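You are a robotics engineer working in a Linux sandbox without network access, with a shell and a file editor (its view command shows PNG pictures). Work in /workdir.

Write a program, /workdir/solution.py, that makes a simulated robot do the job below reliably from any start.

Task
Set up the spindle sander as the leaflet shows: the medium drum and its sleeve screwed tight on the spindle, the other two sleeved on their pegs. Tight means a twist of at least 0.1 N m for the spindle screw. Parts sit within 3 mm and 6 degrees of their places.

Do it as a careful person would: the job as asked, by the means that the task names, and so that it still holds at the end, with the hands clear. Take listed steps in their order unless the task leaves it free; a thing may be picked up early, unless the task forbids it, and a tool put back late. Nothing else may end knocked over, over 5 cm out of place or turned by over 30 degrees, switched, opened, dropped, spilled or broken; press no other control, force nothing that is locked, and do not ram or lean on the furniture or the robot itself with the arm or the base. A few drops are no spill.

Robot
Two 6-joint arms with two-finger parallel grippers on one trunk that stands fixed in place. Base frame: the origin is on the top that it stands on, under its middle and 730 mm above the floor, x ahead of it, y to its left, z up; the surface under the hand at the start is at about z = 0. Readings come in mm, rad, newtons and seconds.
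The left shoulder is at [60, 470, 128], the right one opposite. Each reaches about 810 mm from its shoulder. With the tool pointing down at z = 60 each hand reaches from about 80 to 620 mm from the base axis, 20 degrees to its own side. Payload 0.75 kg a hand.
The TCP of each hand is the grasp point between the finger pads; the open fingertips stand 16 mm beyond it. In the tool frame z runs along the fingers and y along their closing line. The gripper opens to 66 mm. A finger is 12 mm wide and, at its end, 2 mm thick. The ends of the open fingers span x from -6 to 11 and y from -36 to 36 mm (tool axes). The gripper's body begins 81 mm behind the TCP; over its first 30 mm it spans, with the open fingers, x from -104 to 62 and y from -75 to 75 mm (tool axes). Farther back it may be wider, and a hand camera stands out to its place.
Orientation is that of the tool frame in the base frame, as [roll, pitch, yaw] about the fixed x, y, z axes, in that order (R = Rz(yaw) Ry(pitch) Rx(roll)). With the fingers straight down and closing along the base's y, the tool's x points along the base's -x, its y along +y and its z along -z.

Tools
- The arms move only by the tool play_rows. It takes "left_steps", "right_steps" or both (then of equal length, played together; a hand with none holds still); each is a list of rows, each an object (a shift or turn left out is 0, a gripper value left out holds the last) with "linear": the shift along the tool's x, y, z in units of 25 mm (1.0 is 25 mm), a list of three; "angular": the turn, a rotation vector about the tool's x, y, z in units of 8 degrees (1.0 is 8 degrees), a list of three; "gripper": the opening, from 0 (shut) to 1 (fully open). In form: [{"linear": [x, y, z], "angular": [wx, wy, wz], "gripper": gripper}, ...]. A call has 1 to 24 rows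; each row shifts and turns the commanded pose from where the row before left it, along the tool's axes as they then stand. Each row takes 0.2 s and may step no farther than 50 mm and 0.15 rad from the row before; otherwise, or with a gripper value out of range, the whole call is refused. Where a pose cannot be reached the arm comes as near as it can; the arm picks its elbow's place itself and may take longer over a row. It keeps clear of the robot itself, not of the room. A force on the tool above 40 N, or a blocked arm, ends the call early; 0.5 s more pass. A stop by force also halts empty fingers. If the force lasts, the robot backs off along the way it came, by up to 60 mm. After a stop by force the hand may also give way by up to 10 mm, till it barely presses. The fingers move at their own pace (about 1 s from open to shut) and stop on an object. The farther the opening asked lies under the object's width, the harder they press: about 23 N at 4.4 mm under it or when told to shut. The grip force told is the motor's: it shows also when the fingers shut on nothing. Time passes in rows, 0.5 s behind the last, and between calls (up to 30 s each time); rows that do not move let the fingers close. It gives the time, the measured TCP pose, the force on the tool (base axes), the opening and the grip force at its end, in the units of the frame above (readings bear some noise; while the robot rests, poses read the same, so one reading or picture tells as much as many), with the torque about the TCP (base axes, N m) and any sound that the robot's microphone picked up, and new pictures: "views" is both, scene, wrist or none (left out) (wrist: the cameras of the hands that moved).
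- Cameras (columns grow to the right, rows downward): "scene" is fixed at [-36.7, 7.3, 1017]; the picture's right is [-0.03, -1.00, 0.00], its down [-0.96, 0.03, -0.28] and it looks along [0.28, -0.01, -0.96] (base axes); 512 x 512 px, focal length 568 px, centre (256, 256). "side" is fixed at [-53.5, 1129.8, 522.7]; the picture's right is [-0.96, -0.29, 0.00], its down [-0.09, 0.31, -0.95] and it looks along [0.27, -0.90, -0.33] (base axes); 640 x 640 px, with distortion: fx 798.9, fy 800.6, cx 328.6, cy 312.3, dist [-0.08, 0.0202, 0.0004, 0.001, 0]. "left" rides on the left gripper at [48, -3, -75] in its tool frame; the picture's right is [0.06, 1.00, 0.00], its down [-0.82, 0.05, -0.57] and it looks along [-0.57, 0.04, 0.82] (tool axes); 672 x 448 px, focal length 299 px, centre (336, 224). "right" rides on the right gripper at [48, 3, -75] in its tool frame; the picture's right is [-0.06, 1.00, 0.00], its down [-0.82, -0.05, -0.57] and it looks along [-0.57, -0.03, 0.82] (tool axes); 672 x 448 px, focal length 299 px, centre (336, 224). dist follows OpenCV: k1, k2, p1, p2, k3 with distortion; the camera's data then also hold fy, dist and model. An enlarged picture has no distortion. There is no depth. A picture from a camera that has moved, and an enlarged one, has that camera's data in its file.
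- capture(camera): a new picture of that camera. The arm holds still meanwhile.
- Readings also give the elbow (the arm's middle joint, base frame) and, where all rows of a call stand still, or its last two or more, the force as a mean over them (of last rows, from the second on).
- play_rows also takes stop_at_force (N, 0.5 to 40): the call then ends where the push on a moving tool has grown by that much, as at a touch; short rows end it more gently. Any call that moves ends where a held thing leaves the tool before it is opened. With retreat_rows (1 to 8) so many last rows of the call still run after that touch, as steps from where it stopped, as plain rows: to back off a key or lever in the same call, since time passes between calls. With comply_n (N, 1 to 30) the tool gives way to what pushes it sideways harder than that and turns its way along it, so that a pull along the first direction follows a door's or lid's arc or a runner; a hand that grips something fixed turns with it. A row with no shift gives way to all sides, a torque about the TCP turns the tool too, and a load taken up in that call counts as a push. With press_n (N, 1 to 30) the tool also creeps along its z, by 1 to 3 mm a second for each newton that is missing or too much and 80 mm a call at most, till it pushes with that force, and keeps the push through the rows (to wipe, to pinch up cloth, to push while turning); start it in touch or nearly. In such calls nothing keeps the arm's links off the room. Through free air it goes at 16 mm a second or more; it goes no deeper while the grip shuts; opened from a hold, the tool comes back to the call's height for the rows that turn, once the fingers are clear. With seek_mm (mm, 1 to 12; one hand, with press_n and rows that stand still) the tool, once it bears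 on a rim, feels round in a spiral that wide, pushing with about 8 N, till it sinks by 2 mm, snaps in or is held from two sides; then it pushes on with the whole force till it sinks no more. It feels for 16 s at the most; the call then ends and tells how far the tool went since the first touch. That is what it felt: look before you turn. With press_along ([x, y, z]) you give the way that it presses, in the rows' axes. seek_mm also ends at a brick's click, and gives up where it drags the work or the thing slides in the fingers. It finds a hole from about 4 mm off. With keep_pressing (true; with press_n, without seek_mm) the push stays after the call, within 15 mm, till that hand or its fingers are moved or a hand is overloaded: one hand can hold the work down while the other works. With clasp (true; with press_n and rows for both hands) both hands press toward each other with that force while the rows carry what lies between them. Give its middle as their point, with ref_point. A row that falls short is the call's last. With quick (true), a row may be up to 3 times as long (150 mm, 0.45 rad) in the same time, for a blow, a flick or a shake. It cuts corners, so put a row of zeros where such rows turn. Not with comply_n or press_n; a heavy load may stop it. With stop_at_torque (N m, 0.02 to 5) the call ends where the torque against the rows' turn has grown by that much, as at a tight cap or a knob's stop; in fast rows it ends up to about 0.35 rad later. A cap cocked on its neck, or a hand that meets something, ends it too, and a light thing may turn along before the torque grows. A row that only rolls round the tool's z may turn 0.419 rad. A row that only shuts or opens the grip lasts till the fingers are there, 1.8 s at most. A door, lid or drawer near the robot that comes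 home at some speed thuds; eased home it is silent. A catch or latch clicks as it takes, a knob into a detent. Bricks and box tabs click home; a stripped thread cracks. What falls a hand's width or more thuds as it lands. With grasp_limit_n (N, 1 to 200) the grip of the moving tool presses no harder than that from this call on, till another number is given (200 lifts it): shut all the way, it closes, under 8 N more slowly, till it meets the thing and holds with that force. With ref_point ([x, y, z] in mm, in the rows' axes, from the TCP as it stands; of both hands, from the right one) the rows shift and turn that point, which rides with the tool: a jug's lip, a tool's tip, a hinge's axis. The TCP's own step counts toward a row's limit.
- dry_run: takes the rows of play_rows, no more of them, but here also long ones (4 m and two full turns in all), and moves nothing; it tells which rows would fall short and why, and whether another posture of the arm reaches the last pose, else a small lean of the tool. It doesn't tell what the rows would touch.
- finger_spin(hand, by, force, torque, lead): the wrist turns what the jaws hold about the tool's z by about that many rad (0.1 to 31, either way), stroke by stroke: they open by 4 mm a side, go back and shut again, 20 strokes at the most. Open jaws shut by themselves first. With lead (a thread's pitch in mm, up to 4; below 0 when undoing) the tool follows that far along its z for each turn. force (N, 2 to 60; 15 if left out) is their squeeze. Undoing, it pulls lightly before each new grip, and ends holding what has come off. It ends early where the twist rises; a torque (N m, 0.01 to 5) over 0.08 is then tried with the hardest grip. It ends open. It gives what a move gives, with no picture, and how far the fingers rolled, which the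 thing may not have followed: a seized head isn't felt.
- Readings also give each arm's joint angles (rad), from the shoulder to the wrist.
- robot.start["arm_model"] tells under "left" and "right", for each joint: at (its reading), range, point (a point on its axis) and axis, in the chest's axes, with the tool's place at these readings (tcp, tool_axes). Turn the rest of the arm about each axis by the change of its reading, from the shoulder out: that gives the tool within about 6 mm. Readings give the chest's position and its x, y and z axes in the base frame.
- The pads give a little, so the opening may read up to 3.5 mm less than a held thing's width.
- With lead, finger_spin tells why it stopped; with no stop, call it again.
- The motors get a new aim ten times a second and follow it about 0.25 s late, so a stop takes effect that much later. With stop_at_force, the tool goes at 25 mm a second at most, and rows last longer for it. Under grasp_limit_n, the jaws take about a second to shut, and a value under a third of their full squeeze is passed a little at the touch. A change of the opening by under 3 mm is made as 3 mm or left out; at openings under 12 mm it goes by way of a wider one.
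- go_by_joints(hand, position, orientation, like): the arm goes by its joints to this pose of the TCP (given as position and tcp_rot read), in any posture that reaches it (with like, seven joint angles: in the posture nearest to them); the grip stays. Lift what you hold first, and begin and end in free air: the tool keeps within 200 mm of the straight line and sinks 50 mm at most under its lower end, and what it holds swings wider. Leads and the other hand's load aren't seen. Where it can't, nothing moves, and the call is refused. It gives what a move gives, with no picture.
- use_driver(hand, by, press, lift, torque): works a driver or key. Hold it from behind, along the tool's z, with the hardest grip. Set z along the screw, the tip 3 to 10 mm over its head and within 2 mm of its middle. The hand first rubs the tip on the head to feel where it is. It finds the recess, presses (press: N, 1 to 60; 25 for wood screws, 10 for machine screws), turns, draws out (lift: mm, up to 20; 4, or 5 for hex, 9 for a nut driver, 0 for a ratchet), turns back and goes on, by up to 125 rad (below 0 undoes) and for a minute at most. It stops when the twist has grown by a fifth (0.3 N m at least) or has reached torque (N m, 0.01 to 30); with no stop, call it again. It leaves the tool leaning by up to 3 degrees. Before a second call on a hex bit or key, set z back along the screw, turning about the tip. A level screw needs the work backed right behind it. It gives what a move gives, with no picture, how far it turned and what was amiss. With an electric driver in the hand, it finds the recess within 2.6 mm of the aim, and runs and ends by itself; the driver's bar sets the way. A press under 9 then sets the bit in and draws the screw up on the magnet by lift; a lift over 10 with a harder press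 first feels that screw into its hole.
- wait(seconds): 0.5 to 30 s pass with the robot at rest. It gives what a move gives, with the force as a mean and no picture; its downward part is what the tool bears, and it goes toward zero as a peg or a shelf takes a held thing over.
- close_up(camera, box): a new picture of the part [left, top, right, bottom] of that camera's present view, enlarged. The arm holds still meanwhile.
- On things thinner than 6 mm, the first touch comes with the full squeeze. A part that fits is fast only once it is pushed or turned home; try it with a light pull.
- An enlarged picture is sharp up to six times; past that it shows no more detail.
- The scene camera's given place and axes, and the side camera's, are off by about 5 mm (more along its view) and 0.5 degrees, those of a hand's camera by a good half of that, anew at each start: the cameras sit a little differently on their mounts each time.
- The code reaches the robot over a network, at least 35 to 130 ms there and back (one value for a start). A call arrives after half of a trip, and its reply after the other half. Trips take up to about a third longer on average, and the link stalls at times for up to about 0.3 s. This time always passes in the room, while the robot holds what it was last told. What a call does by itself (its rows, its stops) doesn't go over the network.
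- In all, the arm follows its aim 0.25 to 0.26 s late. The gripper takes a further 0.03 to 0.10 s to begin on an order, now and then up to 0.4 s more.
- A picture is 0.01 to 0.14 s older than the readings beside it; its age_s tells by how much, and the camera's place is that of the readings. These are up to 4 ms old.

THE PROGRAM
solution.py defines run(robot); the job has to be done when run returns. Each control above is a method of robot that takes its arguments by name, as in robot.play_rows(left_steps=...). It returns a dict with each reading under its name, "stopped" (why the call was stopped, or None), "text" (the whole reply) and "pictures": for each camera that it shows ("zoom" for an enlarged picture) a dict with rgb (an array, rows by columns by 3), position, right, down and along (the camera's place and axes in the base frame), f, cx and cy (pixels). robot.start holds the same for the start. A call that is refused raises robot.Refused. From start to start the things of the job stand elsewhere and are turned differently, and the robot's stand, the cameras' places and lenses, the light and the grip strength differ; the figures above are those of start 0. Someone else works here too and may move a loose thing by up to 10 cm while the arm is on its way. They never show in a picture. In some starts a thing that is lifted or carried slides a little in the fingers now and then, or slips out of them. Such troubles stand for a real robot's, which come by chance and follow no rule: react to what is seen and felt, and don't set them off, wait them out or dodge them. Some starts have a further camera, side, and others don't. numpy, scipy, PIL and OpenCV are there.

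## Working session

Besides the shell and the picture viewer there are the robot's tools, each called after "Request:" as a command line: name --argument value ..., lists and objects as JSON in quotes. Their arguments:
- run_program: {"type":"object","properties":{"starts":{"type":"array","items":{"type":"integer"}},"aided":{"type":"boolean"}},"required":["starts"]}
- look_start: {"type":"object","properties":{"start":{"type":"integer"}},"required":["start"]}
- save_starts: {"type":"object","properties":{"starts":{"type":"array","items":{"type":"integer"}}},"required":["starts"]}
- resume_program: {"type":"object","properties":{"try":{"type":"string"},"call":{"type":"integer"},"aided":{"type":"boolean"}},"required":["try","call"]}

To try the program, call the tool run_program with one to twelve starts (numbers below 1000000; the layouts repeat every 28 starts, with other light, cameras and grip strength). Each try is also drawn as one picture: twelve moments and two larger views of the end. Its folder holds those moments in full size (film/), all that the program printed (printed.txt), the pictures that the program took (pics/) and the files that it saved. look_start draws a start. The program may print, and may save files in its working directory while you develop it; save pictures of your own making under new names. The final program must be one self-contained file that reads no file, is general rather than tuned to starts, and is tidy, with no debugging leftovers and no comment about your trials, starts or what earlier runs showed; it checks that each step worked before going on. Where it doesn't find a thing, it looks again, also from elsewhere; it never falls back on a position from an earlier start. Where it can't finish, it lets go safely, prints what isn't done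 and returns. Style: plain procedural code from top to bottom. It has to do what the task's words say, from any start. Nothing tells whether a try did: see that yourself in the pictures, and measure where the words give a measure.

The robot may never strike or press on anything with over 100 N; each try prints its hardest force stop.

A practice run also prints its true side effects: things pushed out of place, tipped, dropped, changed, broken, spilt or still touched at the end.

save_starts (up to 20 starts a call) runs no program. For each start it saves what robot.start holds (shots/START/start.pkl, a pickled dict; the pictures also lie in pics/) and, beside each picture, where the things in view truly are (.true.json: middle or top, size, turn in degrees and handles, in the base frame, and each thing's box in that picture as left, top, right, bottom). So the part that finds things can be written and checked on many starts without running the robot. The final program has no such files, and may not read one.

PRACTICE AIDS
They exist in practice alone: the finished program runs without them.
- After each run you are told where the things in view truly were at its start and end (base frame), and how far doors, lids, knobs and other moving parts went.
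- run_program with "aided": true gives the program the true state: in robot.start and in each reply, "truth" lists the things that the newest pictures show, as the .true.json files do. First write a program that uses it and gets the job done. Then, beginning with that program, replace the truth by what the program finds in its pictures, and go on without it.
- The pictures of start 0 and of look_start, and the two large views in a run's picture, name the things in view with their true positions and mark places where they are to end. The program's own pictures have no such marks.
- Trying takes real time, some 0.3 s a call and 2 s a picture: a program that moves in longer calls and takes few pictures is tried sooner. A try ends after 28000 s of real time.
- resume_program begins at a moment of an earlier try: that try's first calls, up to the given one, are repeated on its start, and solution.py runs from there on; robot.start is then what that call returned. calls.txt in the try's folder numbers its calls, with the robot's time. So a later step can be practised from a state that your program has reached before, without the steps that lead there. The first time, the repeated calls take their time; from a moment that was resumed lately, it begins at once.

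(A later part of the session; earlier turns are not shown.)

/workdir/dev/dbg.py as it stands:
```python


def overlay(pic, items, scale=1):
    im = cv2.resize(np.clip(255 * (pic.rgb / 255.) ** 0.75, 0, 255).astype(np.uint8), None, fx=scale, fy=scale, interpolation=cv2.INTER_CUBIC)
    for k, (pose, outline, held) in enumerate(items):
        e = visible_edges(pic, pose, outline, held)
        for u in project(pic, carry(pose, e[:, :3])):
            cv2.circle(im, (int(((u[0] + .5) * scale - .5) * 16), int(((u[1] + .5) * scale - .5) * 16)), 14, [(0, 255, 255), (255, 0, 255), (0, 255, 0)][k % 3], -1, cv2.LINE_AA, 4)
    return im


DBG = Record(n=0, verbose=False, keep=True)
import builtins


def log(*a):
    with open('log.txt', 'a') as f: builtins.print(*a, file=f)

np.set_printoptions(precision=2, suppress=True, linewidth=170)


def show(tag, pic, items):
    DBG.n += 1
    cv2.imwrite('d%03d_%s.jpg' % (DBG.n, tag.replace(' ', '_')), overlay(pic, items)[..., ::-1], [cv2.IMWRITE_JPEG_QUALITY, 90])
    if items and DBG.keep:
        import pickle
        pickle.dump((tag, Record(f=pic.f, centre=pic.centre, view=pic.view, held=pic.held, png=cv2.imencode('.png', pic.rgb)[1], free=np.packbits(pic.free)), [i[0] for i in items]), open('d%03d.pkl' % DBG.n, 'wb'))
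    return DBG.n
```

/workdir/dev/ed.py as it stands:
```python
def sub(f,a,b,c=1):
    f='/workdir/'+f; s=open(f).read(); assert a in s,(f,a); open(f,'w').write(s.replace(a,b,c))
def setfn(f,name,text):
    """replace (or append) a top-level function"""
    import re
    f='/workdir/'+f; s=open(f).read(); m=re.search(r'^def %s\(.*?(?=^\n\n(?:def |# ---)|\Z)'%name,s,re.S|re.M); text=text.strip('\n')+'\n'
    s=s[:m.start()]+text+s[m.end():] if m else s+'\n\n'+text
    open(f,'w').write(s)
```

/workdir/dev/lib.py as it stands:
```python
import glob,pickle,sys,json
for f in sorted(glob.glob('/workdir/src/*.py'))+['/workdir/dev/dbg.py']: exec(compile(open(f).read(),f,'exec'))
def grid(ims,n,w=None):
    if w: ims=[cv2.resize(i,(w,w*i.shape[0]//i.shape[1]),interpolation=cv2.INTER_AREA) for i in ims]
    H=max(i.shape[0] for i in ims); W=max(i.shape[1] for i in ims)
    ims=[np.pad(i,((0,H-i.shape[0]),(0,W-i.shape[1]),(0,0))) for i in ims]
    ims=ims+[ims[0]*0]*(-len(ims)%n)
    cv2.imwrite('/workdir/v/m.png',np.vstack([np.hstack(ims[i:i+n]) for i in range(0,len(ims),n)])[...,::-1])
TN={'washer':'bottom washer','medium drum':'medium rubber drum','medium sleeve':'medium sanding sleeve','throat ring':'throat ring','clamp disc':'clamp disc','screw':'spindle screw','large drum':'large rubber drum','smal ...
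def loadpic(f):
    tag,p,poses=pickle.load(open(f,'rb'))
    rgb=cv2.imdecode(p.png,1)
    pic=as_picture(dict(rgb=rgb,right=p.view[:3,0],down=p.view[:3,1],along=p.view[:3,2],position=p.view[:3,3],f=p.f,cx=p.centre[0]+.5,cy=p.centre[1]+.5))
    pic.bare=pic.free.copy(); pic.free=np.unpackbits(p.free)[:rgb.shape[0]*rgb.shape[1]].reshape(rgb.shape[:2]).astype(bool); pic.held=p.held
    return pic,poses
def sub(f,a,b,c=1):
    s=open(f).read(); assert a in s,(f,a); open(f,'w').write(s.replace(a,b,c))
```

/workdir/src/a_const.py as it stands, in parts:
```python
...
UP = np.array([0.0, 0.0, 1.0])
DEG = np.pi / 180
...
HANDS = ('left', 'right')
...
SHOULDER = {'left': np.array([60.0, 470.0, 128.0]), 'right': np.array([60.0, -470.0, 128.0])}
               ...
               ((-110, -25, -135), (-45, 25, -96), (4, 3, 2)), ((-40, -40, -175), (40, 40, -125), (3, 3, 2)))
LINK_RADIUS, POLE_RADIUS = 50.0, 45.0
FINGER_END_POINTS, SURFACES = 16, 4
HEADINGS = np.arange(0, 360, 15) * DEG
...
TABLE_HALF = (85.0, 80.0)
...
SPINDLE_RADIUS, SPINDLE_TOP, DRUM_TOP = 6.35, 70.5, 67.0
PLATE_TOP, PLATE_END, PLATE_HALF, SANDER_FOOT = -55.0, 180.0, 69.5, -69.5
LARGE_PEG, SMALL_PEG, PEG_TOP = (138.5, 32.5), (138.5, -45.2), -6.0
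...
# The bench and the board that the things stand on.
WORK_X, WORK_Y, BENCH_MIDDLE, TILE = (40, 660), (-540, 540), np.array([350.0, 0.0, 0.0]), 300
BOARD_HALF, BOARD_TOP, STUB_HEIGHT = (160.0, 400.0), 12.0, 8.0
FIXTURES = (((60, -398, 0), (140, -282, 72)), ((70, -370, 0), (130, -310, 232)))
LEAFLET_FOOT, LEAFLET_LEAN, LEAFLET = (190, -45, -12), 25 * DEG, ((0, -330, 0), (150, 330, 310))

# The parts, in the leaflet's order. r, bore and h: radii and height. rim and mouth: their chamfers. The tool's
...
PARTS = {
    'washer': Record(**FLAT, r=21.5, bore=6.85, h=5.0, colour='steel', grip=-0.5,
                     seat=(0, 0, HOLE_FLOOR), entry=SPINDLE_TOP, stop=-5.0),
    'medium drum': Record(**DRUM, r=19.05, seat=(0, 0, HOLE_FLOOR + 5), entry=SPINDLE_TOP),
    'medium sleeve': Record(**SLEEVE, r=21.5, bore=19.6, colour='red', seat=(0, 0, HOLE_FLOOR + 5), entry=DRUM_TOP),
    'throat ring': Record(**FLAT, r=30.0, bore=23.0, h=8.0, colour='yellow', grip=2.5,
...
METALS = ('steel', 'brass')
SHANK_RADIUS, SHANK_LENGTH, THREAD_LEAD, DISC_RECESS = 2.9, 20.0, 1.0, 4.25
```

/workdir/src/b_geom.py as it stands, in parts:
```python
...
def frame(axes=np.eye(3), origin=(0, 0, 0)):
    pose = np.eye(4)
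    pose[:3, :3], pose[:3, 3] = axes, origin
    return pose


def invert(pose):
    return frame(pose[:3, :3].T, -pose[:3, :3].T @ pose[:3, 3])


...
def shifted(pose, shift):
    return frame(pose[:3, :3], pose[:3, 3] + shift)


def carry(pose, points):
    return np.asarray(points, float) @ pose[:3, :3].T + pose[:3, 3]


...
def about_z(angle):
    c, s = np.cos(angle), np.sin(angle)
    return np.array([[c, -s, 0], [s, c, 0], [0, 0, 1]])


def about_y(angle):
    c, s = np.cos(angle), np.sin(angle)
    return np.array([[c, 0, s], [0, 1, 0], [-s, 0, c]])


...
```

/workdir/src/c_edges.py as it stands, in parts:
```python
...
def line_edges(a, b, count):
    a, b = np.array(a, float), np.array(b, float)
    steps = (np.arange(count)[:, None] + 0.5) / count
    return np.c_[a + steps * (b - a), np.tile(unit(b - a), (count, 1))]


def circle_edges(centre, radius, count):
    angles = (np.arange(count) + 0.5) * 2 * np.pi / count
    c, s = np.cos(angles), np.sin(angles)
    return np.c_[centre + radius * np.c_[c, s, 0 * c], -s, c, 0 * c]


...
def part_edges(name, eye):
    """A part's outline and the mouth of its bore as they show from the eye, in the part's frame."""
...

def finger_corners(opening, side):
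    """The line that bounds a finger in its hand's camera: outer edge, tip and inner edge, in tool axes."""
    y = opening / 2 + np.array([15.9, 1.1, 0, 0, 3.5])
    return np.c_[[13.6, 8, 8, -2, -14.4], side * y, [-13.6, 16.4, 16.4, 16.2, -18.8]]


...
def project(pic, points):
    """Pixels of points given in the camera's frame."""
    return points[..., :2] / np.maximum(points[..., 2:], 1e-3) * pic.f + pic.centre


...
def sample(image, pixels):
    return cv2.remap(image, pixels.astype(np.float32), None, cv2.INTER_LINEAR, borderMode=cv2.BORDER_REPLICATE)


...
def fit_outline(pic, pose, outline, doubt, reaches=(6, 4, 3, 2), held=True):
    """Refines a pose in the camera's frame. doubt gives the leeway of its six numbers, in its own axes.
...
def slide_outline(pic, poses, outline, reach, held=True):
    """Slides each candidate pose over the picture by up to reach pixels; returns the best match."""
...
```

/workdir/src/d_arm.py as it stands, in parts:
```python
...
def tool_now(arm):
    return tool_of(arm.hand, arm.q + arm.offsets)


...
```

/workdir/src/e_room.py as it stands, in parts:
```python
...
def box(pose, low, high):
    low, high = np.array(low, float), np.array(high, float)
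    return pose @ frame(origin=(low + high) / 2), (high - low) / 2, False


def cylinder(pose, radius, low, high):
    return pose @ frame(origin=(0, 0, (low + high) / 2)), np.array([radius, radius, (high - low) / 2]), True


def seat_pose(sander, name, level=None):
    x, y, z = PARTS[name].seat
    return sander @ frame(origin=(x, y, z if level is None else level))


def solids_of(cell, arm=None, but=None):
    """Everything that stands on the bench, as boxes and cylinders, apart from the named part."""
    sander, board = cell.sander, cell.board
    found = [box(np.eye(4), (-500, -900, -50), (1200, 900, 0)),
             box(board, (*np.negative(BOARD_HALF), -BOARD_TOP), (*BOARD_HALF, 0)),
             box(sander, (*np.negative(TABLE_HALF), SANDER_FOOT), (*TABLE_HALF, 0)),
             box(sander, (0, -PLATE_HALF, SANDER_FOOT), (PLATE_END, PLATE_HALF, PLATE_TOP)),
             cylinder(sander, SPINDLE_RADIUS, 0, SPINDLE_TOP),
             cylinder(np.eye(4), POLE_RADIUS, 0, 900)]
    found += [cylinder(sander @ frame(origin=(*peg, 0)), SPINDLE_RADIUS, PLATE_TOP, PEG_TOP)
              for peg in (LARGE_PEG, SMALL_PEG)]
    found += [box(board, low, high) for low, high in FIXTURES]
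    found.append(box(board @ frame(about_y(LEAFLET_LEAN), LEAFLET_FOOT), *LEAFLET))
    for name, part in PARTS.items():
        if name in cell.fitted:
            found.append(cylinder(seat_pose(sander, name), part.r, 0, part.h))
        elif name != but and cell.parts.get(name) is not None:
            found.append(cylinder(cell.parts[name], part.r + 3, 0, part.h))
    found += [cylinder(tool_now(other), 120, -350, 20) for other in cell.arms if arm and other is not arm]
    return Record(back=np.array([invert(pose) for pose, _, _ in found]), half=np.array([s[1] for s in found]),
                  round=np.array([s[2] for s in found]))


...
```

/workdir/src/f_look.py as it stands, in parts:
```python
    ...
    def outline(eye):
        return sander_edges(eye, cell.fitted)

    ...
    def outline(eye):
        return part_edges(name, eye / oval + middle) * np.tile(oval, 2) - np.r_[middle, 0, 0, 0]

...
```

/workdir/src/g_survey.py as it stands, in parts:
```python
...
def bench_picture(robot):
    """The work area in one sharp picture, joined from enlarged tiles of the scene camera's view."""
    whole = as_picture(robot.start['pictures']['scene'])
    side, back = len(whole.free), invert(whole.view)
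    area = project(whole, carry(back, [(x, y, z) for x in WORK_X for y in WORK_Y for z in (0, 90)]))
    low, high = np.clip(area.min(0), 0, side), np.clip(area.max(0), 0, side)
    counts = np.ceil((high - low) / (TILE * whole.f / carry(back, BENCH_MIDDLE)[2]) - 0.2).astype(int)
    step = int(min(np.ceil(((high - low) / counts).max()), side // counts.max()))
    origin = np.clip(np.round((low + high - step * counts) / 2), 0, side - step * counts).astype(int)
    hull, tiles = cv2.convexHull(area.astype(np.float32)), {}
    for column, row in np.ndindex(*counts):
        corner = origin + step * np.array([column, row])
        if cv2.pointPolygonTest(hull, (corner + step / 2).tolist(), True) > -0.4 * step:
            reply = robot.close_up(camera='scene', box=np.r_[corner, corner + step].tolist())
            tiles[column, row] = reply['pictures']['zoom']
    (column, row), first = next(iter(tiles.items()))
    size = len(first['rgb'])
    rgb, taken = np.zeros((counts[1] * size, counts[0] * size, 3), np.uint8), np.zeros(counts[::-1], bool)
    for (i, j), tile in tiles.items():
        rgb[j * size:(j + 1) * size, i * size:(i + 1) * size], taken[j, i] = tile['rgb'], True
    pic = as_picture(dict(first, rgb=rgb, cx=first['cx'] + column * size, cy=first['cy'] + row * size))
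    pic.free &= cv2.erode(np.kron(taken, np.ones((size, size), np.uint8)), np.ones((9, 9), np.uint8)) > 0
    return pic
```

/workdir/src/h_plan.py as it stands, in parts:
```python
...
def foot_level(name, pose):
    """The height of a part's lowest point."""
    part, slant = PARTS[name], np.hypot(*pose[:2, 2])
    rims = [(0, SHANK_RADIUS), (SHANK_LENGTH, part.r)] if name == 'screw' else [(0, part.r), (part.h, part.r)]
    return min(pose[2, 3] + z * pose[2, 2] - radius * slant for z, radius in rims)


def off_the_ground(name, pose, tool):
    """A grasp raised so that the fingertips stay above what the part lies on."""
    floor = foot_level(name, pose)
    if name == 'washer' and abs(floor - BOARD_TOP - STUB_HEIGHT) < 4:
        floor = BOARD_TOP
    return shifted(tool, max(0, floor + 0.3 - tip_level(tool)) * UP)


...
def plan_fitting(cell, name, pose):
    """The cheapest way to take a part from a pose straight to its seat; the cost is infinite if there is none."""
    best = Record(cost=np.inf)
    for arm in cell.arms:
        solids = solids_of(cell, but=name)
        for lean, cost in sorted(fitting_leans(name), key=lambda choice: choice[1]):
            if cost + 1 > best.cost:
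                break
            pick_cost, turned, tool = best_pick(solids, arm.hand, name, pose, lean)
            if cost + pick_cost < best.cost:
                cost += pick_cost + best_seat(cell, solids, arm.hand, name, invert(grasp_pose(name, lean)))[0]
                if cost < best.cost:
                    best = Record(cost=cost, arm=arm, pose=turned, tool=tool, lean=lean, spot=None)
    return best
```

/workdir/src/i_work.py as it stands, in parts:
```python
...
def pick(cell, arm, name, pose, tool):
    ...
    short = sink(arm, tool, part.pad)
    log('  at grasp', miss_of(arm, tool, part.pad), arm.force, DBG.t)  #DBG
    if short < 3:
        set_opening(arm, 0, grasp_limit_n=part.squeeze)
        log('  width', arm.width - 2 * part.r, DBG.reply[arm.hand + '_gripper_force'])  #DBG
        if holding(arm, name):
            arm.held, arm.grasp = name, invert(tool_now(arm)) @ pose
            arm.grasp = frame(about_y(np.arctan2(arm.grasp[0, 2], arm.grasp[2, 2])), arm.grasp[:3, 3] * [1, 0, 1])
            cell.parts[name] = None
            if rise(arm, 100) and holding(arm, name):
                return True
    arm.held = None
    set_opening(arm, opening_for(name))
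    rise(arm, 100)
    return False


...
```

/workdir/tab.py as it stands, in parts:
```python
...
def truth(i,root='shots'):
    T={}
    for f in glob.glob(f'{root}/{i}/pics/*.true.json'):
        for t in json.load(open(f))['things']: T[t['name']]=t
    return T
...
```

```bash
cd /workdir && cat >> src/g_survey.py <<'E'


def from_above(pic, middle, half, grain):
    """A picture as taken from the same place looking straight down: half mm round a point, grain mm a pixel."""
    eye, axes = pic.view[:3, 3], np.array([[0, -1, 0], [-1, 0, 0], [0, 0, -1.0]])
    size = (2 * np.broadcast_to(half, 2)[::-1] / grain).astype(int)
    f, centre = (eye[2] - middle[2]) / grain, (size - 1) / 2 - ((middle - eye) @ axes)[:2] / grain
    rays = np.dstack([(np.stack(np.meshgrid(*map(np.arange, size)), -1) - centre) / f, np.ones(size[::-1])])
    pixels = np.clip(project(pic, rays @ axes.T @ pic.view[:3, :3]), -9, 9999).astype(np.float32)
    coarser = grain * pic.f / np.linalg.norm(middle - eye)
    image = sample(cv2.GaussianBlur(pic.image, (0, 0), 0.45 * coarser) if coarser > 1.6 else pic.image, pixels)
    free = cv2.erode(cv2.remap(pic.free.view(np.uint8), pixels, None, cv2.INTER_NEAREST), np.ones((5, 5)), borderValue=0)
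    view = Record(image=image, f=f, centre=centre, view=frame(axes, eye), free=free > 0, held=None, maps=None)
    view.rgb = np.clip(image, 0, 255).astype(np.uint8)  #DBG
    return view


def silhouette(pic, points):
    """Which pixels the hull of these points covers."""
    mask = np.zeros(pic.free.shape, np.uint8)
    pixels = np.clip(project(pic, carry(invert(pic.view), points)), -9999, 9999)
    return cv2.fillConvexPoly(mask, cv2.convexHull(pixels.round().astype(np.int32)), 1) > 0


def corners_of(solid, margin=0):
    """Points whose hull is a box or cylinder, grown by a margin."""
    pose, half, is_round = solid
    plan = circle_edges([0, 0, 0], 1, 20)[:, :2] if is_round else [(-1, -1), (-1, 1), (1, -1), (1, 1)]
    return carry(pose, np.array([(x, y, z) for x, y in plan for z in (-1, 1)]) * (half + margin))


def tints(pic, grain):
    """Brightness, redness and yellowness of each pixel against its surroundings, as logarithms."""
    logs = np.log(pic.image + 3) @ np.float32([[1 / 3, 1, 0], [1 / 3, -1, 1], [1 / 3, 0, -1]])
    weight = pic.free.astype(np.float32)
    for _ in range(2):
        around = [cv2.blur(cv2.blur(layer, (int(90 / grain),) * 2), (int(90 / grain),) * 2)
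                  for layer in (logs * weight[..., None], weight)]
        found = logs - around[0] / (around[1][..., None] + 1e-4)
        weight = pic.free / (1 + np.square(found / np.float32([0.3, 0.1, 0.1])).sum(2) ** 2)
    return found
E
cat > dev/s1.py <<'E'
exec(open('/workdir/dev/lib.py').read())
from tab import truth
ims=[];S={}
for f in sorted(glob.glob('runs/017*/bench.pkl')):
    pic,_=loadpic(f); i=int(f.split('start')[1].split('/')[0])%28; T=truth(i)
    top=from_above(pic,BENCH_MIDDLE+30*UP,(310,540),1.5)
    s=T['spindle sander']; R=about_z(s['yaw']*DEG); Sd=frame(R,np.array(s['centre'])-R@[47.5,0,0])
    top.free&=~silhouette(top,corners_of(box(Sd,(-85,-80,-8),(85,80,0)),12)); top.free&=~silhouette(top,corners_of(box(Sd,(0,-70,-70),(180,70,-55)),12))
    t=tints(top,1.5); ims.append(np.clip(128+t*[100,200,200],0,255).astype(np.uint8)*top.free[...,None])
    for n,p in PARTS.items():
        c=np.array(T[TN[n]]['centre']); u=project(top,carry(invert(top.view),c)); r=int((p.r+6)/1.5); x,y=u.round().astype(int)
        w=t[max(y-r,0):y+r,max(x-r,0):x+r].reshape(-1,3); d=np.square(w/[.3,.08,.08]).sum(1); k=w[d>np.percentile(d,85 if n in('screw',) else 70)]
        S.setdefault(n,[]).append(np.median(k,0))
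for n in S: print(n,np.mean(S[n],0),np.min(S[n],0),np.max(S[n],0))
grid([ims[k] for k in (0,3,4,7,8,9)],2)
E
sed -i 's/^import glob,pickle,sys,json/import glob,pickle,sys,json; sys.path.insert(0,"\/workdir")/' dev/lib.py; python3 dev/s1.py
```

```text
washer [ 0.31 -0.17 -0.3 ] [ 0.18 -0.19 -0.32] [ 0.81 -0.14 -0.26]
medium drum [-1.02 -0.19 -0.29] [-1.38 -0.26 -0.33] [-0.56 -0.11 -0.21]
medium sleeve [-1.03  0.68 -0.05] [-1.86  0.55 -0.11] [-0.44  0.75  0.01]
throat ring [0.02 0.03 1.09] [-0.06  0.02  0.65] [0.16 0.04 1.23]
clamp disc [-0.02  0.04  0.54] [-0.43 -0.13  0.29] [0.6  0.13 0.69]
screw [-0.25 -0.11 -0.2 ] [-1.81 -0.21 -0.29] [ 0.11  0.06 -0.  ]
large drum [-0.83 -0.17 -0.31] [-1.34 -0.21 -0.37] [-0.51 -0.13 -0.27]
small drum [-1.02 -0.19 -0.29] [-1.53 -0.26 -0.35] [-0.45 -0.11 -0.26]
large sleeve [-0.77  0.14  0.27] [-1.84  0.09  0.2 ] [-0.44  0.19  0.39]
small sleeve [-0.91 -0.55 -0.8 ] [-1.27 -0.6  -0.89] [ 0.13 -0.49 -0.74]
```

View /workdir/v/m.png

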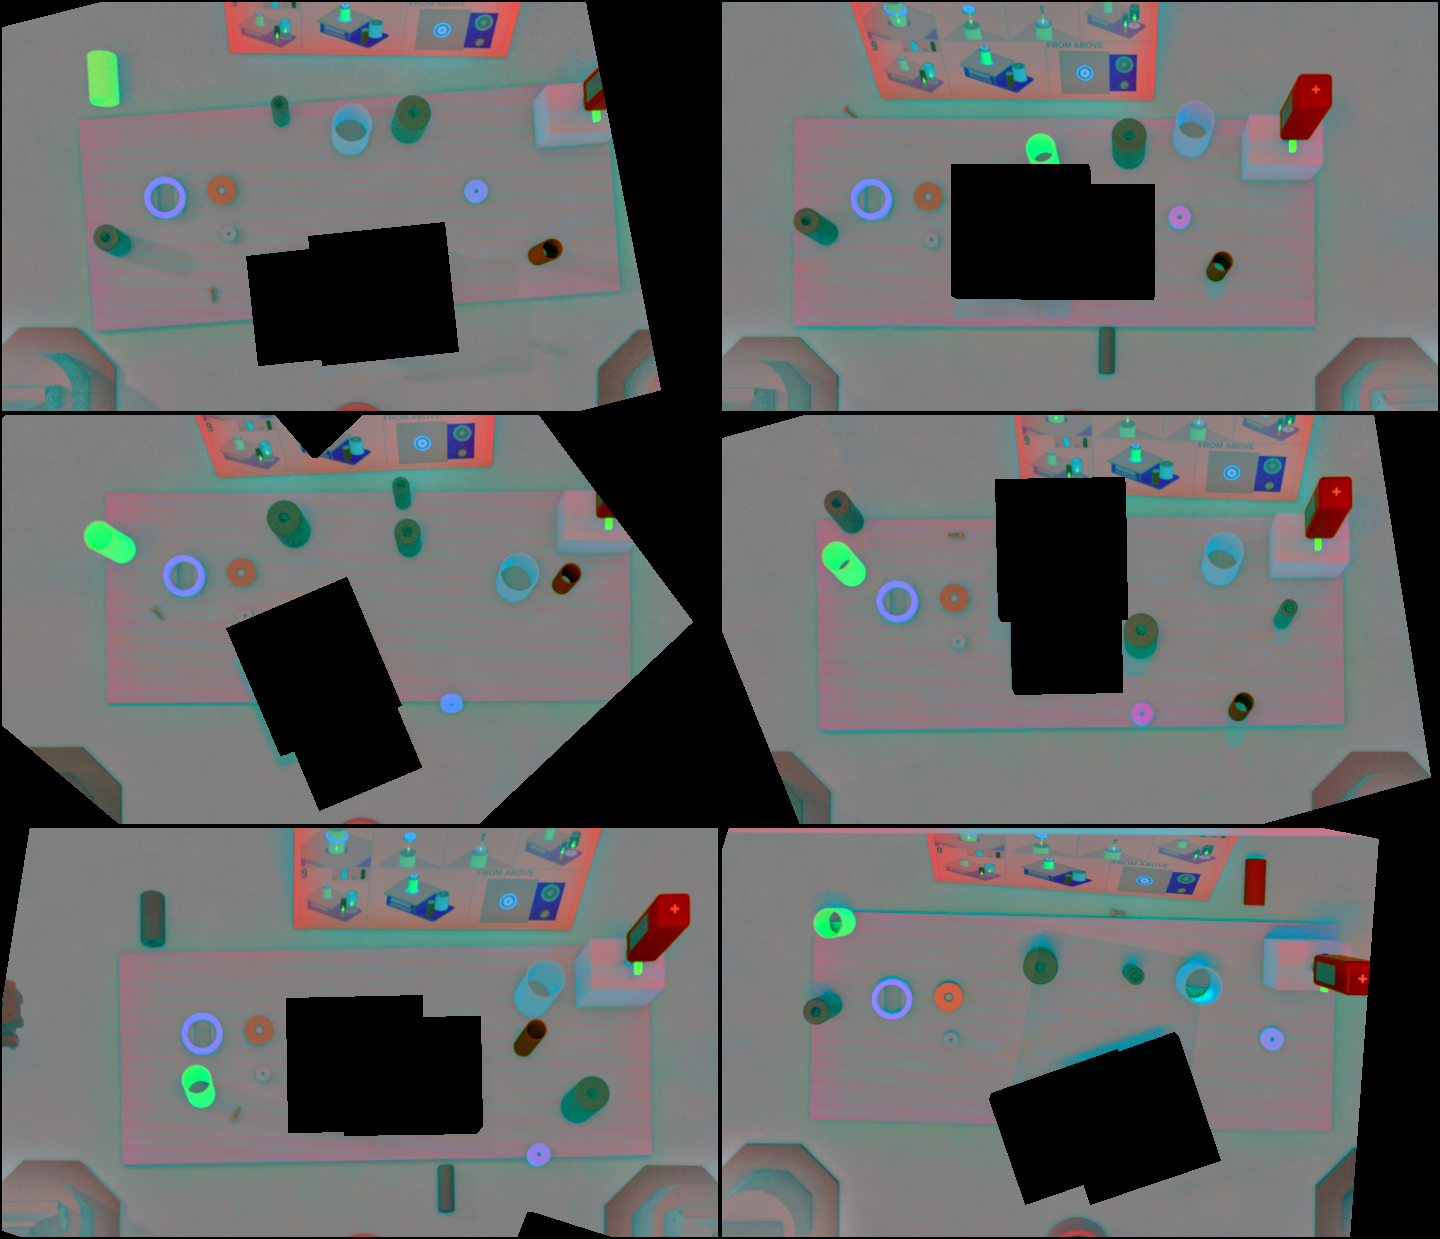

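```bash
cd /workdir && cat >> src/g_survey.py <<'E'


def peaks(pic, strength, spread, count):
    """Directions from the camera to the highest points of a map, smoothed over so many pixels."""
    smooth = cv2.GaussianBlur(strength * pic.free, (0, 0), spread)
    tops = (smooth == cv2.dilate(smooth, np.ones((2 * int(spread) + 3,) * 2))) & (smooth > 0.1 * smooth.max())
    pixels = np.argwhere(tops)[np.argsort(-smooth[tops])[:count], ::-1]
    return np.c_[(pixels - pic.centre) / pic.f, np.ones(len(pixels))] @ pic.view[:3, :3].T


def at_level(pic, ray, level):
    return pic.view[:3, 3] + ray * (level - pic.view[2, 3]) / ray[2]


def match(pic, guesses, outline, reach, doubt):
    """The pose in the base frame that fits best, starting from the guesses, and its share of the outline."""
    pose = slide_outline(pic, [invert(pic.view) @ guess for guess in guesses], outline, reach)
    pose, share, _ = fit_outline(pic, pose, outline, doubt)
    return pic.view @ pose, share


def spot_sander(pic):
    """The sander's pose, searched round the green patches of a picture, or None."""
    top = from_above(pic, BENCH_MIDDLE + SANDER_LEVEL * UP, WORK_HALF, 2)
    red, green, blue = np.log(top.image + 3).transpose(2, 0, 1)
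    found = [(None, 0.6)]
    for ray in peaks(top, np.clip(green - np.maximum(red, blue), 0, 0.3), 9, 6):
        place = at_level(top, ray, SANDER_LEVEL)
        guesses = [frame(about_z(a * DEG), place) for a in range(0, 360, 4)]
        pose = match(from_above(pic, place, 230, 1.6), guesses, sander_edges, 10, [9, 9, 1, 0.03, 0.03, 0.05])[0]
        found.append(match(from_above(pic, place, 230, 0.7), [pose], sander_edges, 2, [4, 4, 1, 0.05, 0.05, 0.02]))
    log('sander', [round(s, 2) for _, s in found])  #DBG
    return max(found, key=lambda choice: choice[1])[0]


def spot_board(cell, pic):
    """The poses of the board and of the leaflet behind it. The leaflet's is None if it does not show."""
    top = from_above(pic, BENCH_MIDDLE + BOARD_TOP * UP, np.add(WORK_HALF, 60), 2)
    mask_solids(top, sander_solids(cell))
    guesses = [frame(about_z(a * DEG), BENCH_MIDDLE + BOARD_TOP * UP) for a in np.arange(-12, 12.1, 0.75)]
    board, share = match(top, guesses, board_edges, 80, [9, 9, 4, 0.002, 0.002, 0.02])
    log('board', round(share, 2))  #DBG
    if share < 0.45:
        return None, None
    board[2] = [0, 0, 1, BOARD_TOP]
    board = frame(about_z(np.arctan2(board[1, 0], board[0, 0])), board[:3, 3])
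    guesses = [board @ frame(about_z(a * DEG), (LEAFLET_FOOT, y, -BOARD_TOP))
               for a in range(-10, 11) for y in range(-240, 241, 40)]
    leaflet, share = match(top, guesses, leaflet_edges, 16, [9, 9, 1, 0.002, 0.02, 0.02])
    log('leaflet', round(share, 2))  #DBG
    return board, leaflet if share > 0.6 else None


def mask_solids(pic, solids, margin=3):
    for solid in solids:
        pic.free &= ~silhouette(pic, corners_of(solid, margin))


def floor_under(cell, name, place):
    """The level of what a part would rest on at a place."""
    x, y, _ = carry(invert(cell.board), place)
    if name in STANDS and np.hypot(*np.subtract((x, y), STANDS[name][:2])) < 20:
        return BOARD_TOP + STANDS[name][2]
    return BOARD_TOP * (abs(x) < BOARD_HALF[0] and abs(y) < BOARD_HALF[1])


def resting(name, place, floor, heading=0.0, tilt=0.0):
    """A part's pose with its middle over a place, its axis tilted toward a heading, touching the floor."""
    axes = about_z(heading) @ about_y(tilt)
    pose = frame(axes, place - axes[:, 2] * PARTS[name].h / 2)
    return shifted(pose, (floor - foot_level(name, pose)) * UP)


def stances(cell, pic, name, ray):
    """The ways in which a part could rest on a line of sight, in groups of like ones."""
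    part, place = PARTS[name], at_level(pic, ray, BOARD_TOP + 5)
    floor = floor_under(cell, name, place)
    if name == 'screw':
        groups = [[(floor, heading, SCREW_TILT) for heading in HEADINGS]]
    elif part.h > 30:
        groups = [[(floor, 0, 0)], [(floor, heading, np.pi / 2) for heading in np.arange(0, 180, 10) * DEG]]
    else:
        groups = [[(floor, 0, 0)]]
        local = carry(invert(cell.board), place)[:2]
        for axis in np.flatnonzero(np.abs(np.abs(local) - BOARD_HALF) < part.r):
            outward = cell.board[:2, axis] * np.sign(local[axis])
            groups.append([(0, np.arctan2(outward[1], outward[0]), tilt * DEG) for tilt in (20, 30, 40, 50)])
    levels = [[resting(name, np.zeros(3), *stance) for stance in group] for group in groups]
    return [[shifted(pose, at_level(pic, ray, middle_of(name, pose)[2]) * [1, 1, 0]) for pose in group]
            for group in levels]


def colour_fit(pic, likeness, name, pose):
    """How much more of its colour there is on a part's outline than just outside it."""
    part = PARTS[name]
    pieces = [(SHANK_RADIUS, 0, SHANK_LENGTH), (part.r, SHANK_LENGTH, part.h)] if name == 'screw' else [(part.r, 0, part.h)]
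    inner, whole, outer = (np.any([silhouette(pic, corners_of(cylinder(pose, *piece), margin)) for piece in pieces], 0)
                           for margin in (0, 1.5, 6))
    inner &= ~np.all([silhouette(pic, corners_of(cylinder(pose, part.bore, z, z))) for z in (0, part.h)], 0)
    return (likeness[inner & pic.free].sum() / (inner.sum() + 1)
            - likeness[outer & ~whole & pic.free].sum() / ((outer & ~whole).sum() + 1))


def spot_parts(cell, pic, names):
    """The poses of those of the named parts that a picture shows."""
    top = from_above(pic, BENCH_MIDDLE + 30 * UP, WORK_HALF, 1.2)
    fixed = sander_solids(cell) + fixed_solids(cell)
    mask_solids(top, fixed)
    tint, choices = tints(top, 1.2), []
    for name in names:
        part = PARTS[name]
        usual, spread = np.float32(COLOURS[part.colour])
        likeness = np.exp(-0.5 * np.square((tint - usual) / spread).sum(2))
        for ray in peaks(top, likeness, 0.6 * part.r + 1, 12 if name == 'screw' else 6):
            near = from_above(pic, at_level(top, ray, 30), part.h / 2 + part.r + 35, 0.35 if name == 'screw' else 0.6)
            mask_solids(near, fixed)
            for guesses in stances(cell, top, name, ray):
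                doubt = [5, 5, 1, 0.002, 0.002, 0.002] if guesses[0][2, 2] > 0.99 else [1, 5, 5, 0.1, 0.02, 0.002]
                pose, share = match(near, guesses, lambda eye: part_edges(name, eye), 24, doubt)
                choices.append((share * max(colour_fit(top, likeness, name, pose), 0) ** 0.5, name, pose))
    found = {}
    DBG.choices, DBG.top = choices, top  #DBG
    for score, name, pose in sorted(choices, key=lambda choice: -choice[0]):
        apart = [np.linalg.norm(middle_of(name, pose) - middle_of(other, known)) > PARTS[other].r
                 for other, known in found.items()]
        if score > 0.25 and name not in found and all(apart):
            found[name] = pose
    return found
E
python3 - <<'E'
exec(open('/workdir/dev/ed.py').read())
sub('src/a_const.py',"WORK_X, WORK_Y, BENCH_MIDDLE, TILE = (40, 660), (-540, 540), np.array([350.0, 0.0, 0.0]), 300\n","BENCH_MIDDLE, WORK_HALF, TILE = np.array([350.0, 0.0, 0.0]), (310, 540), 300\n")
sub('src/g_survey.py',"carry(back, [(x, y, z) for x in WORK_X for y in WORK_Y for z in (0, 90)])","carry(back, corners_of(slab(frame(origin=BENCH_MIDDLE), WORK_HALF, 0, 90)))")
sub('src/a_const.py',"""BOARD_HALF, BOARD_TOP, STUB_HEIGHT = (160.0, 400.0), 12.0, 8.0
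FIXTURES = (((60, -398, 0), (140, -282, 72)), ((70, -370, 0), (130, -310, 232)))
LEAFLET_FOOT, LEAFLET_LEAN, LEAFLET = (190, -45, -12), 25 * DEG, ((0, -330, 0), (150, 330, 310))
""","""BOARD_HALF, BOARD_TOP, SANDER_LEVEL = (160.0, 400.0), 12.0, 82.0
STANDS = {'washer': (35, 190, 8), 'throat ring': (29, 275, 10)}
TOOL_BLOCK, BLOCK_HALF, BLOCK_TOP, DRIVER_HALF, DRIVER_TOP = (100, -340, 0), (35, 52.5), 70, (27, 25), 228
SCREW_STAND, SCREW_STAND_RADIUS, SCREW_STAND_TOP = (-35, 185, 0), 12, 14
LEAFLET_FOOT, LEAFLET_LEAN, LEAFLET_HALF, LEAFLET_HEIGHT = 202, 27 * DEG, 210, 297

# Brightness, redness and yellowness of each material against the bench: the usual values and their spread.
COLOURS = {'black': ((-1.0, -0.19, -0.3), (0.6, 0.1, 0.12)), 'steel': ((0.1, -0.17, -0.27), (0.8, 0.09, 0.1)),
           'red': ((-0.9, 0.68, -0.05), (1.0, 0.2, 0.2)), 'yellow': ((0.0, 0.03, 1.1), (0.7, 0.15, 0.35)),
           'brass': ((0.0, 0.03, 0.55), (0.8, 0.14, 0.19)), 'brown': ((-0.7, 0.13, 0.28), (0.7, 0.09, 0.11)),
           'blue': ((-0.8, -0.55, -0.8), (1.0, 0.18, 0.25))}
""")
sub('src/a_const.py',"DISC_RECESS = 2.9, 20.0, 1.0, 4.25","DISC_RECESS = 2.9, 20.0, 1.0, 4.25\nSCREW_TILT = 81.5 * DEG")
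sub('src/h_plan.py',"abs(floor - BOARD_TOP - STUB_HEIGHT) < 4","abs(floor - BOARD_TOP - STANDS[name][2]) < 4")
sub('src/c_edges.py',"def finger_corners(","""def rectangle_edges(centre, half, spacing):
    corners = np.add(centre, np.array([[-1, -1, 0], [1, -1, 0], [1, 1, 0], [-1, 1, 0]]) * [*half, 0])
    return np.vstack([line_edges(a, b, int(np.linalg.norm(b - a) / spacing)) for a, b in zip(corners, np.roll(corners, 1, 0))])


def board_edges(eye):
    return np.vstack([rectangle_edges([0, 0, 0], BOARD_HALF, 14),
                      rectangle_edges(TOOL_BLOCK + BLOCK_TOP * UP, BLOCK_HALF, 14)])


def leaflet_edges(eye):
    \"\"\"The lower part of the leaflet's border, about the middle of its foot.\"\"\"
    left, right, upward = [0, LEAFLET_HALF, 0], [0, -LEAFLET_HALF, 0], about_y(LEAFLET_LEAN) @ (120 * UP)
    return np.vstack([line_edges(left, right, 40), line_edges(left, left + upward, 20), line_edges(right, right + upward, 20)])


def finger_corners(""")
sub('src/e_room.py',"def cylinder(pose,","""def slab(pose, half, low, high):
    return box(pose, (*np.negative(half), low), (*half, high))


def cylinder(pose,""")
sub('src/e_room.py',"def solids_of(",'''def middle_of(name, pose):
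    return carry(pose, PARTS[name].h / 2 * UP)


def sander_solids(cell):
    """The sander with the parts that are on it."""
    sander = cell.sander
    return [slab(sander, TABLE_HALF, SANDER_FOOT, 0),
            box(sander, (0, -PLATE_HALF, SANDER_FOOT), (PLATE_END, PLATE_HALF, PLATE_TOP)),
            cylinder(sander, SPINDLE_RADIUS, 0, SPINDLE_TOP),
            *(cylinder(sander @ frame(origin=(*peg, 0)), SPINDLE_RADIUS, PLATE_TOP, PEG_TOP)
              for peg in (LARGE_PEG, SMALL_PEG)),
            *(cylinder(seat_pose(sander, name), PARTS[name].r, 0, PARTS[name].h) for name in cell.fitted)]


def fixed_solids(cell):
    """What else stands on the bench. A leaflet that was not seen is taken to stand all along the board."""
    block = cell.board @ frame(origin=TOOL_BLOCK)
    leaflet, half = cell.leaflet, LEAFLET_HALF
    if leaflet is None:
        leaflet, half = cell.board @ frame(origin=(LEAFLET_FOOT, 0, -BOARD_TOP)), BOARD_HALF[1]
    return [slab(block, BLOCK_HALF, 0, BLOCK_TOP), slab(block, DRIVER_HALF, 0, DRIVER_TOP),
            cylinder(cell.board @ frame(origin=SCREW_STAND), SCREW_STAND_RADIUS, 0, SCREW_STAND_TOP),
            box(leaflet @ frame(about_y(LEAFLET_LEAN)), (0, -half, 0), (60, half, LEAFLET_HEIGHT)),
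            cylinder(np.eye(4), POLE_RADIUS, 0, POLE_TOP),
            *(cylinder(frame(origin=SHOULDER[hand] * [1, 1, 0]), FOOT_RADIUS, 0, FOOT_TOP) for hand in HANDS)]


def solids_of(''')
setfn('src/e_room.py','solids_of','''
def solids_of(cell, arm=None, but=None):
    """Everything that an arm has to keep clear of, as boxes and cylinders, apart from the named part."""
    found = [slab(np.eye(4), (1500, 1500), -50, 0), slab(cell.board, BOARD_HALF, -BOARD_TOP, 0),
             *sander_solids(cell), *fixed_solids(cell)]
    found += [cylinder(pose, PARTS[name].r + 3, 0, PARTS[name].h) for name, pose in cell.parts.items() if name != but]
    found += [cylinder(tool_now(other), 120, -350, 20) for other in cell.arms if arm and other is not arm]
    return Record(back=np.array([invert(pose) for pose, _, _ in found]), half=np.array([s[1] for s in found]),
                  round=np.array([s[2] for s in found]))
''')
sub('src/a_const.py',"LINK_RADIUS, POLE_RADIUS = 50.0, 45.0","LINK_RADIUS, POLE_RADIUS, POLE_TOP, FOOT_RADIUS, FOOT_TOP = 50.0, 45.0, 900.0, 110.0, 40.0")
sub('src/i_work.py',"cell.parts[name] = None","del cell.parts[name]")
sub('src/g_survey.py',"""    for solid in solids:
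        pic.free &= ~silhouette(pic, corners_of(solid, margin))""","""    for solid in solids:
        corners = corners_of(solid, margin)
        pic.free &= ~silhouette(pic, np.minimum(corners, [np.inf, np.inf, pic.view[2, 3] - 60]))""")
E
cat > dev/s2.py <<'E'
exec(open('/workdir/dev/lib.py').read())
from tab import truth
import time
out=[]
def log(*a): out.append(' '.join(map(str,a)))
ims=[]
for f in sorted(sum([glob.glob(a) for a in sys.argv[1:]],[])):
    t0=time.time(); out.clear()
    pic,_=loadpic(f); i=int(f.split('start')[1].split('/')[0]); T=truth(i%28)
    cell=Record(fitted=[],parts={},arms=[]); cell.sander=spot_sander(pic)
    s=T['spindle sander']; R=about_z(s['yaw']*DEG); e=carry(cell.sander,[47.5,0,0])-s['centre']
    cell.board,cell.leaflet=spot_board(cell,pic); b=T.get('spindle sander board')
    t1=time.time(); found=spot_parts(cell,pic,list(PARTS))
    print(i,i%28,out[0][:60],e.round(),'tilt',(cell.sander[:2,2]/DEG).round(1),s['tilt'],*out[1:],(cell.board[:3,3]-b['centre']).round() if b else '',round(t1-t0),round(time.time()-t1))
    o=[]
    for n in PARTS:
        ch=sorted([(c[0],np.linalg.norm((middle_of(n,c[2])-T[TN[n]]['centre'])),np.arccos(abs(c[2][2,2]))/DEG) for c in DBG.choices if c[1]==n])[::-1]
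        good=[c for c in ch if c[1]<22 and abs(c[2]-min(T[TN[n]]['tilt'],180-T[TN[n]]['tilt']))<20]; bad=[c for c in ch if c not in good]
        ok=n in found and np.linalg.norm(middle_of(n,found[n])-T[TN[n]]['centre'])<22
        o.append('%s%.2f/%.2f(%d)'%('' if ok else '!!'+n,good[0][0] if good else 0,bad[0][0] if bad else 0,good[0][1] if good else 99))
    print('   ',*o)
    top=DBG.top; top.free[:]=True; B=invert(top.view)
    items=[(B@cell.board,board_edges,True),(B@cell.sander,sander_edges,True)]+([(B@cell.leaflet,leaflet_edges,True)] if cell.leaflet is not None else [])+[(B@p,lambda e,n=n:part_edges(n,e),True) for n,p in found.items()]
    items.append((B@cell.board,lambda e:circle_edges(SCREW_STAND+SCREW_STAND_TOP*UP,SCREW_STAND_RADIUS,16),True))
    ims.append(overlay(top,items))
grid(ims[:6],2)
E
python3 dev/s2.py 'runs/017*/bench.pkl'
```

```text
30 2 sander [0.6, 0.3, 0.39, 0.93, 0.34, 0.37] [ 5.  2. -0.] tilt [-3.8  0.4] 3 board 0.94 leaflet 0.75 [6. 2. 0.] 3 3
    0.52/0.26(8) 0.65/0.27(8) 0.57/0.12(12) 0.80/0.02(9) 0.62/0.10(6) 0.34/0.14(7) 0.68/0.24(7) 0.62/0.23(9) 0.69/0.17(7) 0.75/0.18(4)
33 5 sander [0.6, 0.86, 0.24, 0.16, 0.28, 0.26] [-4. -9. -1.] tilt [ 0.3 -0.2] 0 board 0.9 leaflet 0.97 [ -4. -12.   0.] 3 3
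    0.59/0.24(12) 0.65/0.26(12) 0.89/0.29(11) 0.60/0.03(13) 0.63/0.06(10) !!screw0.20/0.14(16) 0.68/0.26(10) 0.64/0.26(12) 0.79/0.06(11) 0.68/0.19(11)Traceback (most recent call last):
  File "/workdir/dev/s2.py", line 11, in <module>
    s=T['spindle sander']; R=about_z(s['yaw']*DEG); e=carry(cell.sander,[47.5,0,0])-s['centre']
                                                      ~~~~~^^^^^^^^^^^^^^^^^^^^^^^^
  File "/workdir/src/b_geom.py", line 33, in carry
    return np.asarray(points, float) @ pose[:3, :3].T + pose[:3, 3]
                                       ~~~~^^^^^^^^
TypeError: 'NoneType' object is not subscriptable
```

```bash
cd /workdir && cat > dev/s3.py <<'E'
exec(open('/workdir/dev/lib.py').read())
from tab import truth
pic,_=loadpic('runs/017_start35/bench.pkl')
top = from_above(pic, BENCH_MIDDLE + SANDER_LEVEL * UP, WORK_HALF, 2)
red, green, blue = np.log(top.image + 3).transpose(2, 0, 1)
ims=[]
for ray in peaks(top, np.clip(green - np.maximum(red, blue), 0, 0.3), 9, 6):
    place = at_level(top, ray, SANDER_LEVEL)
    guesses = [frame(about_z(a * DEG), place) for a in range(0, 360, 4)]
    p1=from_above(pic, place, 230, 1.6); pose,s = match(p1, guesses, sander_edges, 10, [9, 9, 1, 0.03, 0.03, 0.05]); print(place,s)
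    ims.append(overlay(p1,[(invert(p1.view)@pose,sander_edges,True)]))
ims.append((np.clip(green - np.maximum(red, blue), 0, 0.3)[...,None]*[800,800,800]).astype(np.uint8))
grid(ims,4)
E
python3 dev/s3.py
```

```text
[255. -21.  82.] 0.3018867924528302
[277.  89.  82.] 0.9108910891089109
[ 513. -115.   82.] 0.32160804020100503
[503.  49.  82.] 0.36318407960199006
[659. 211.  82.] 0.3383838383838384
```

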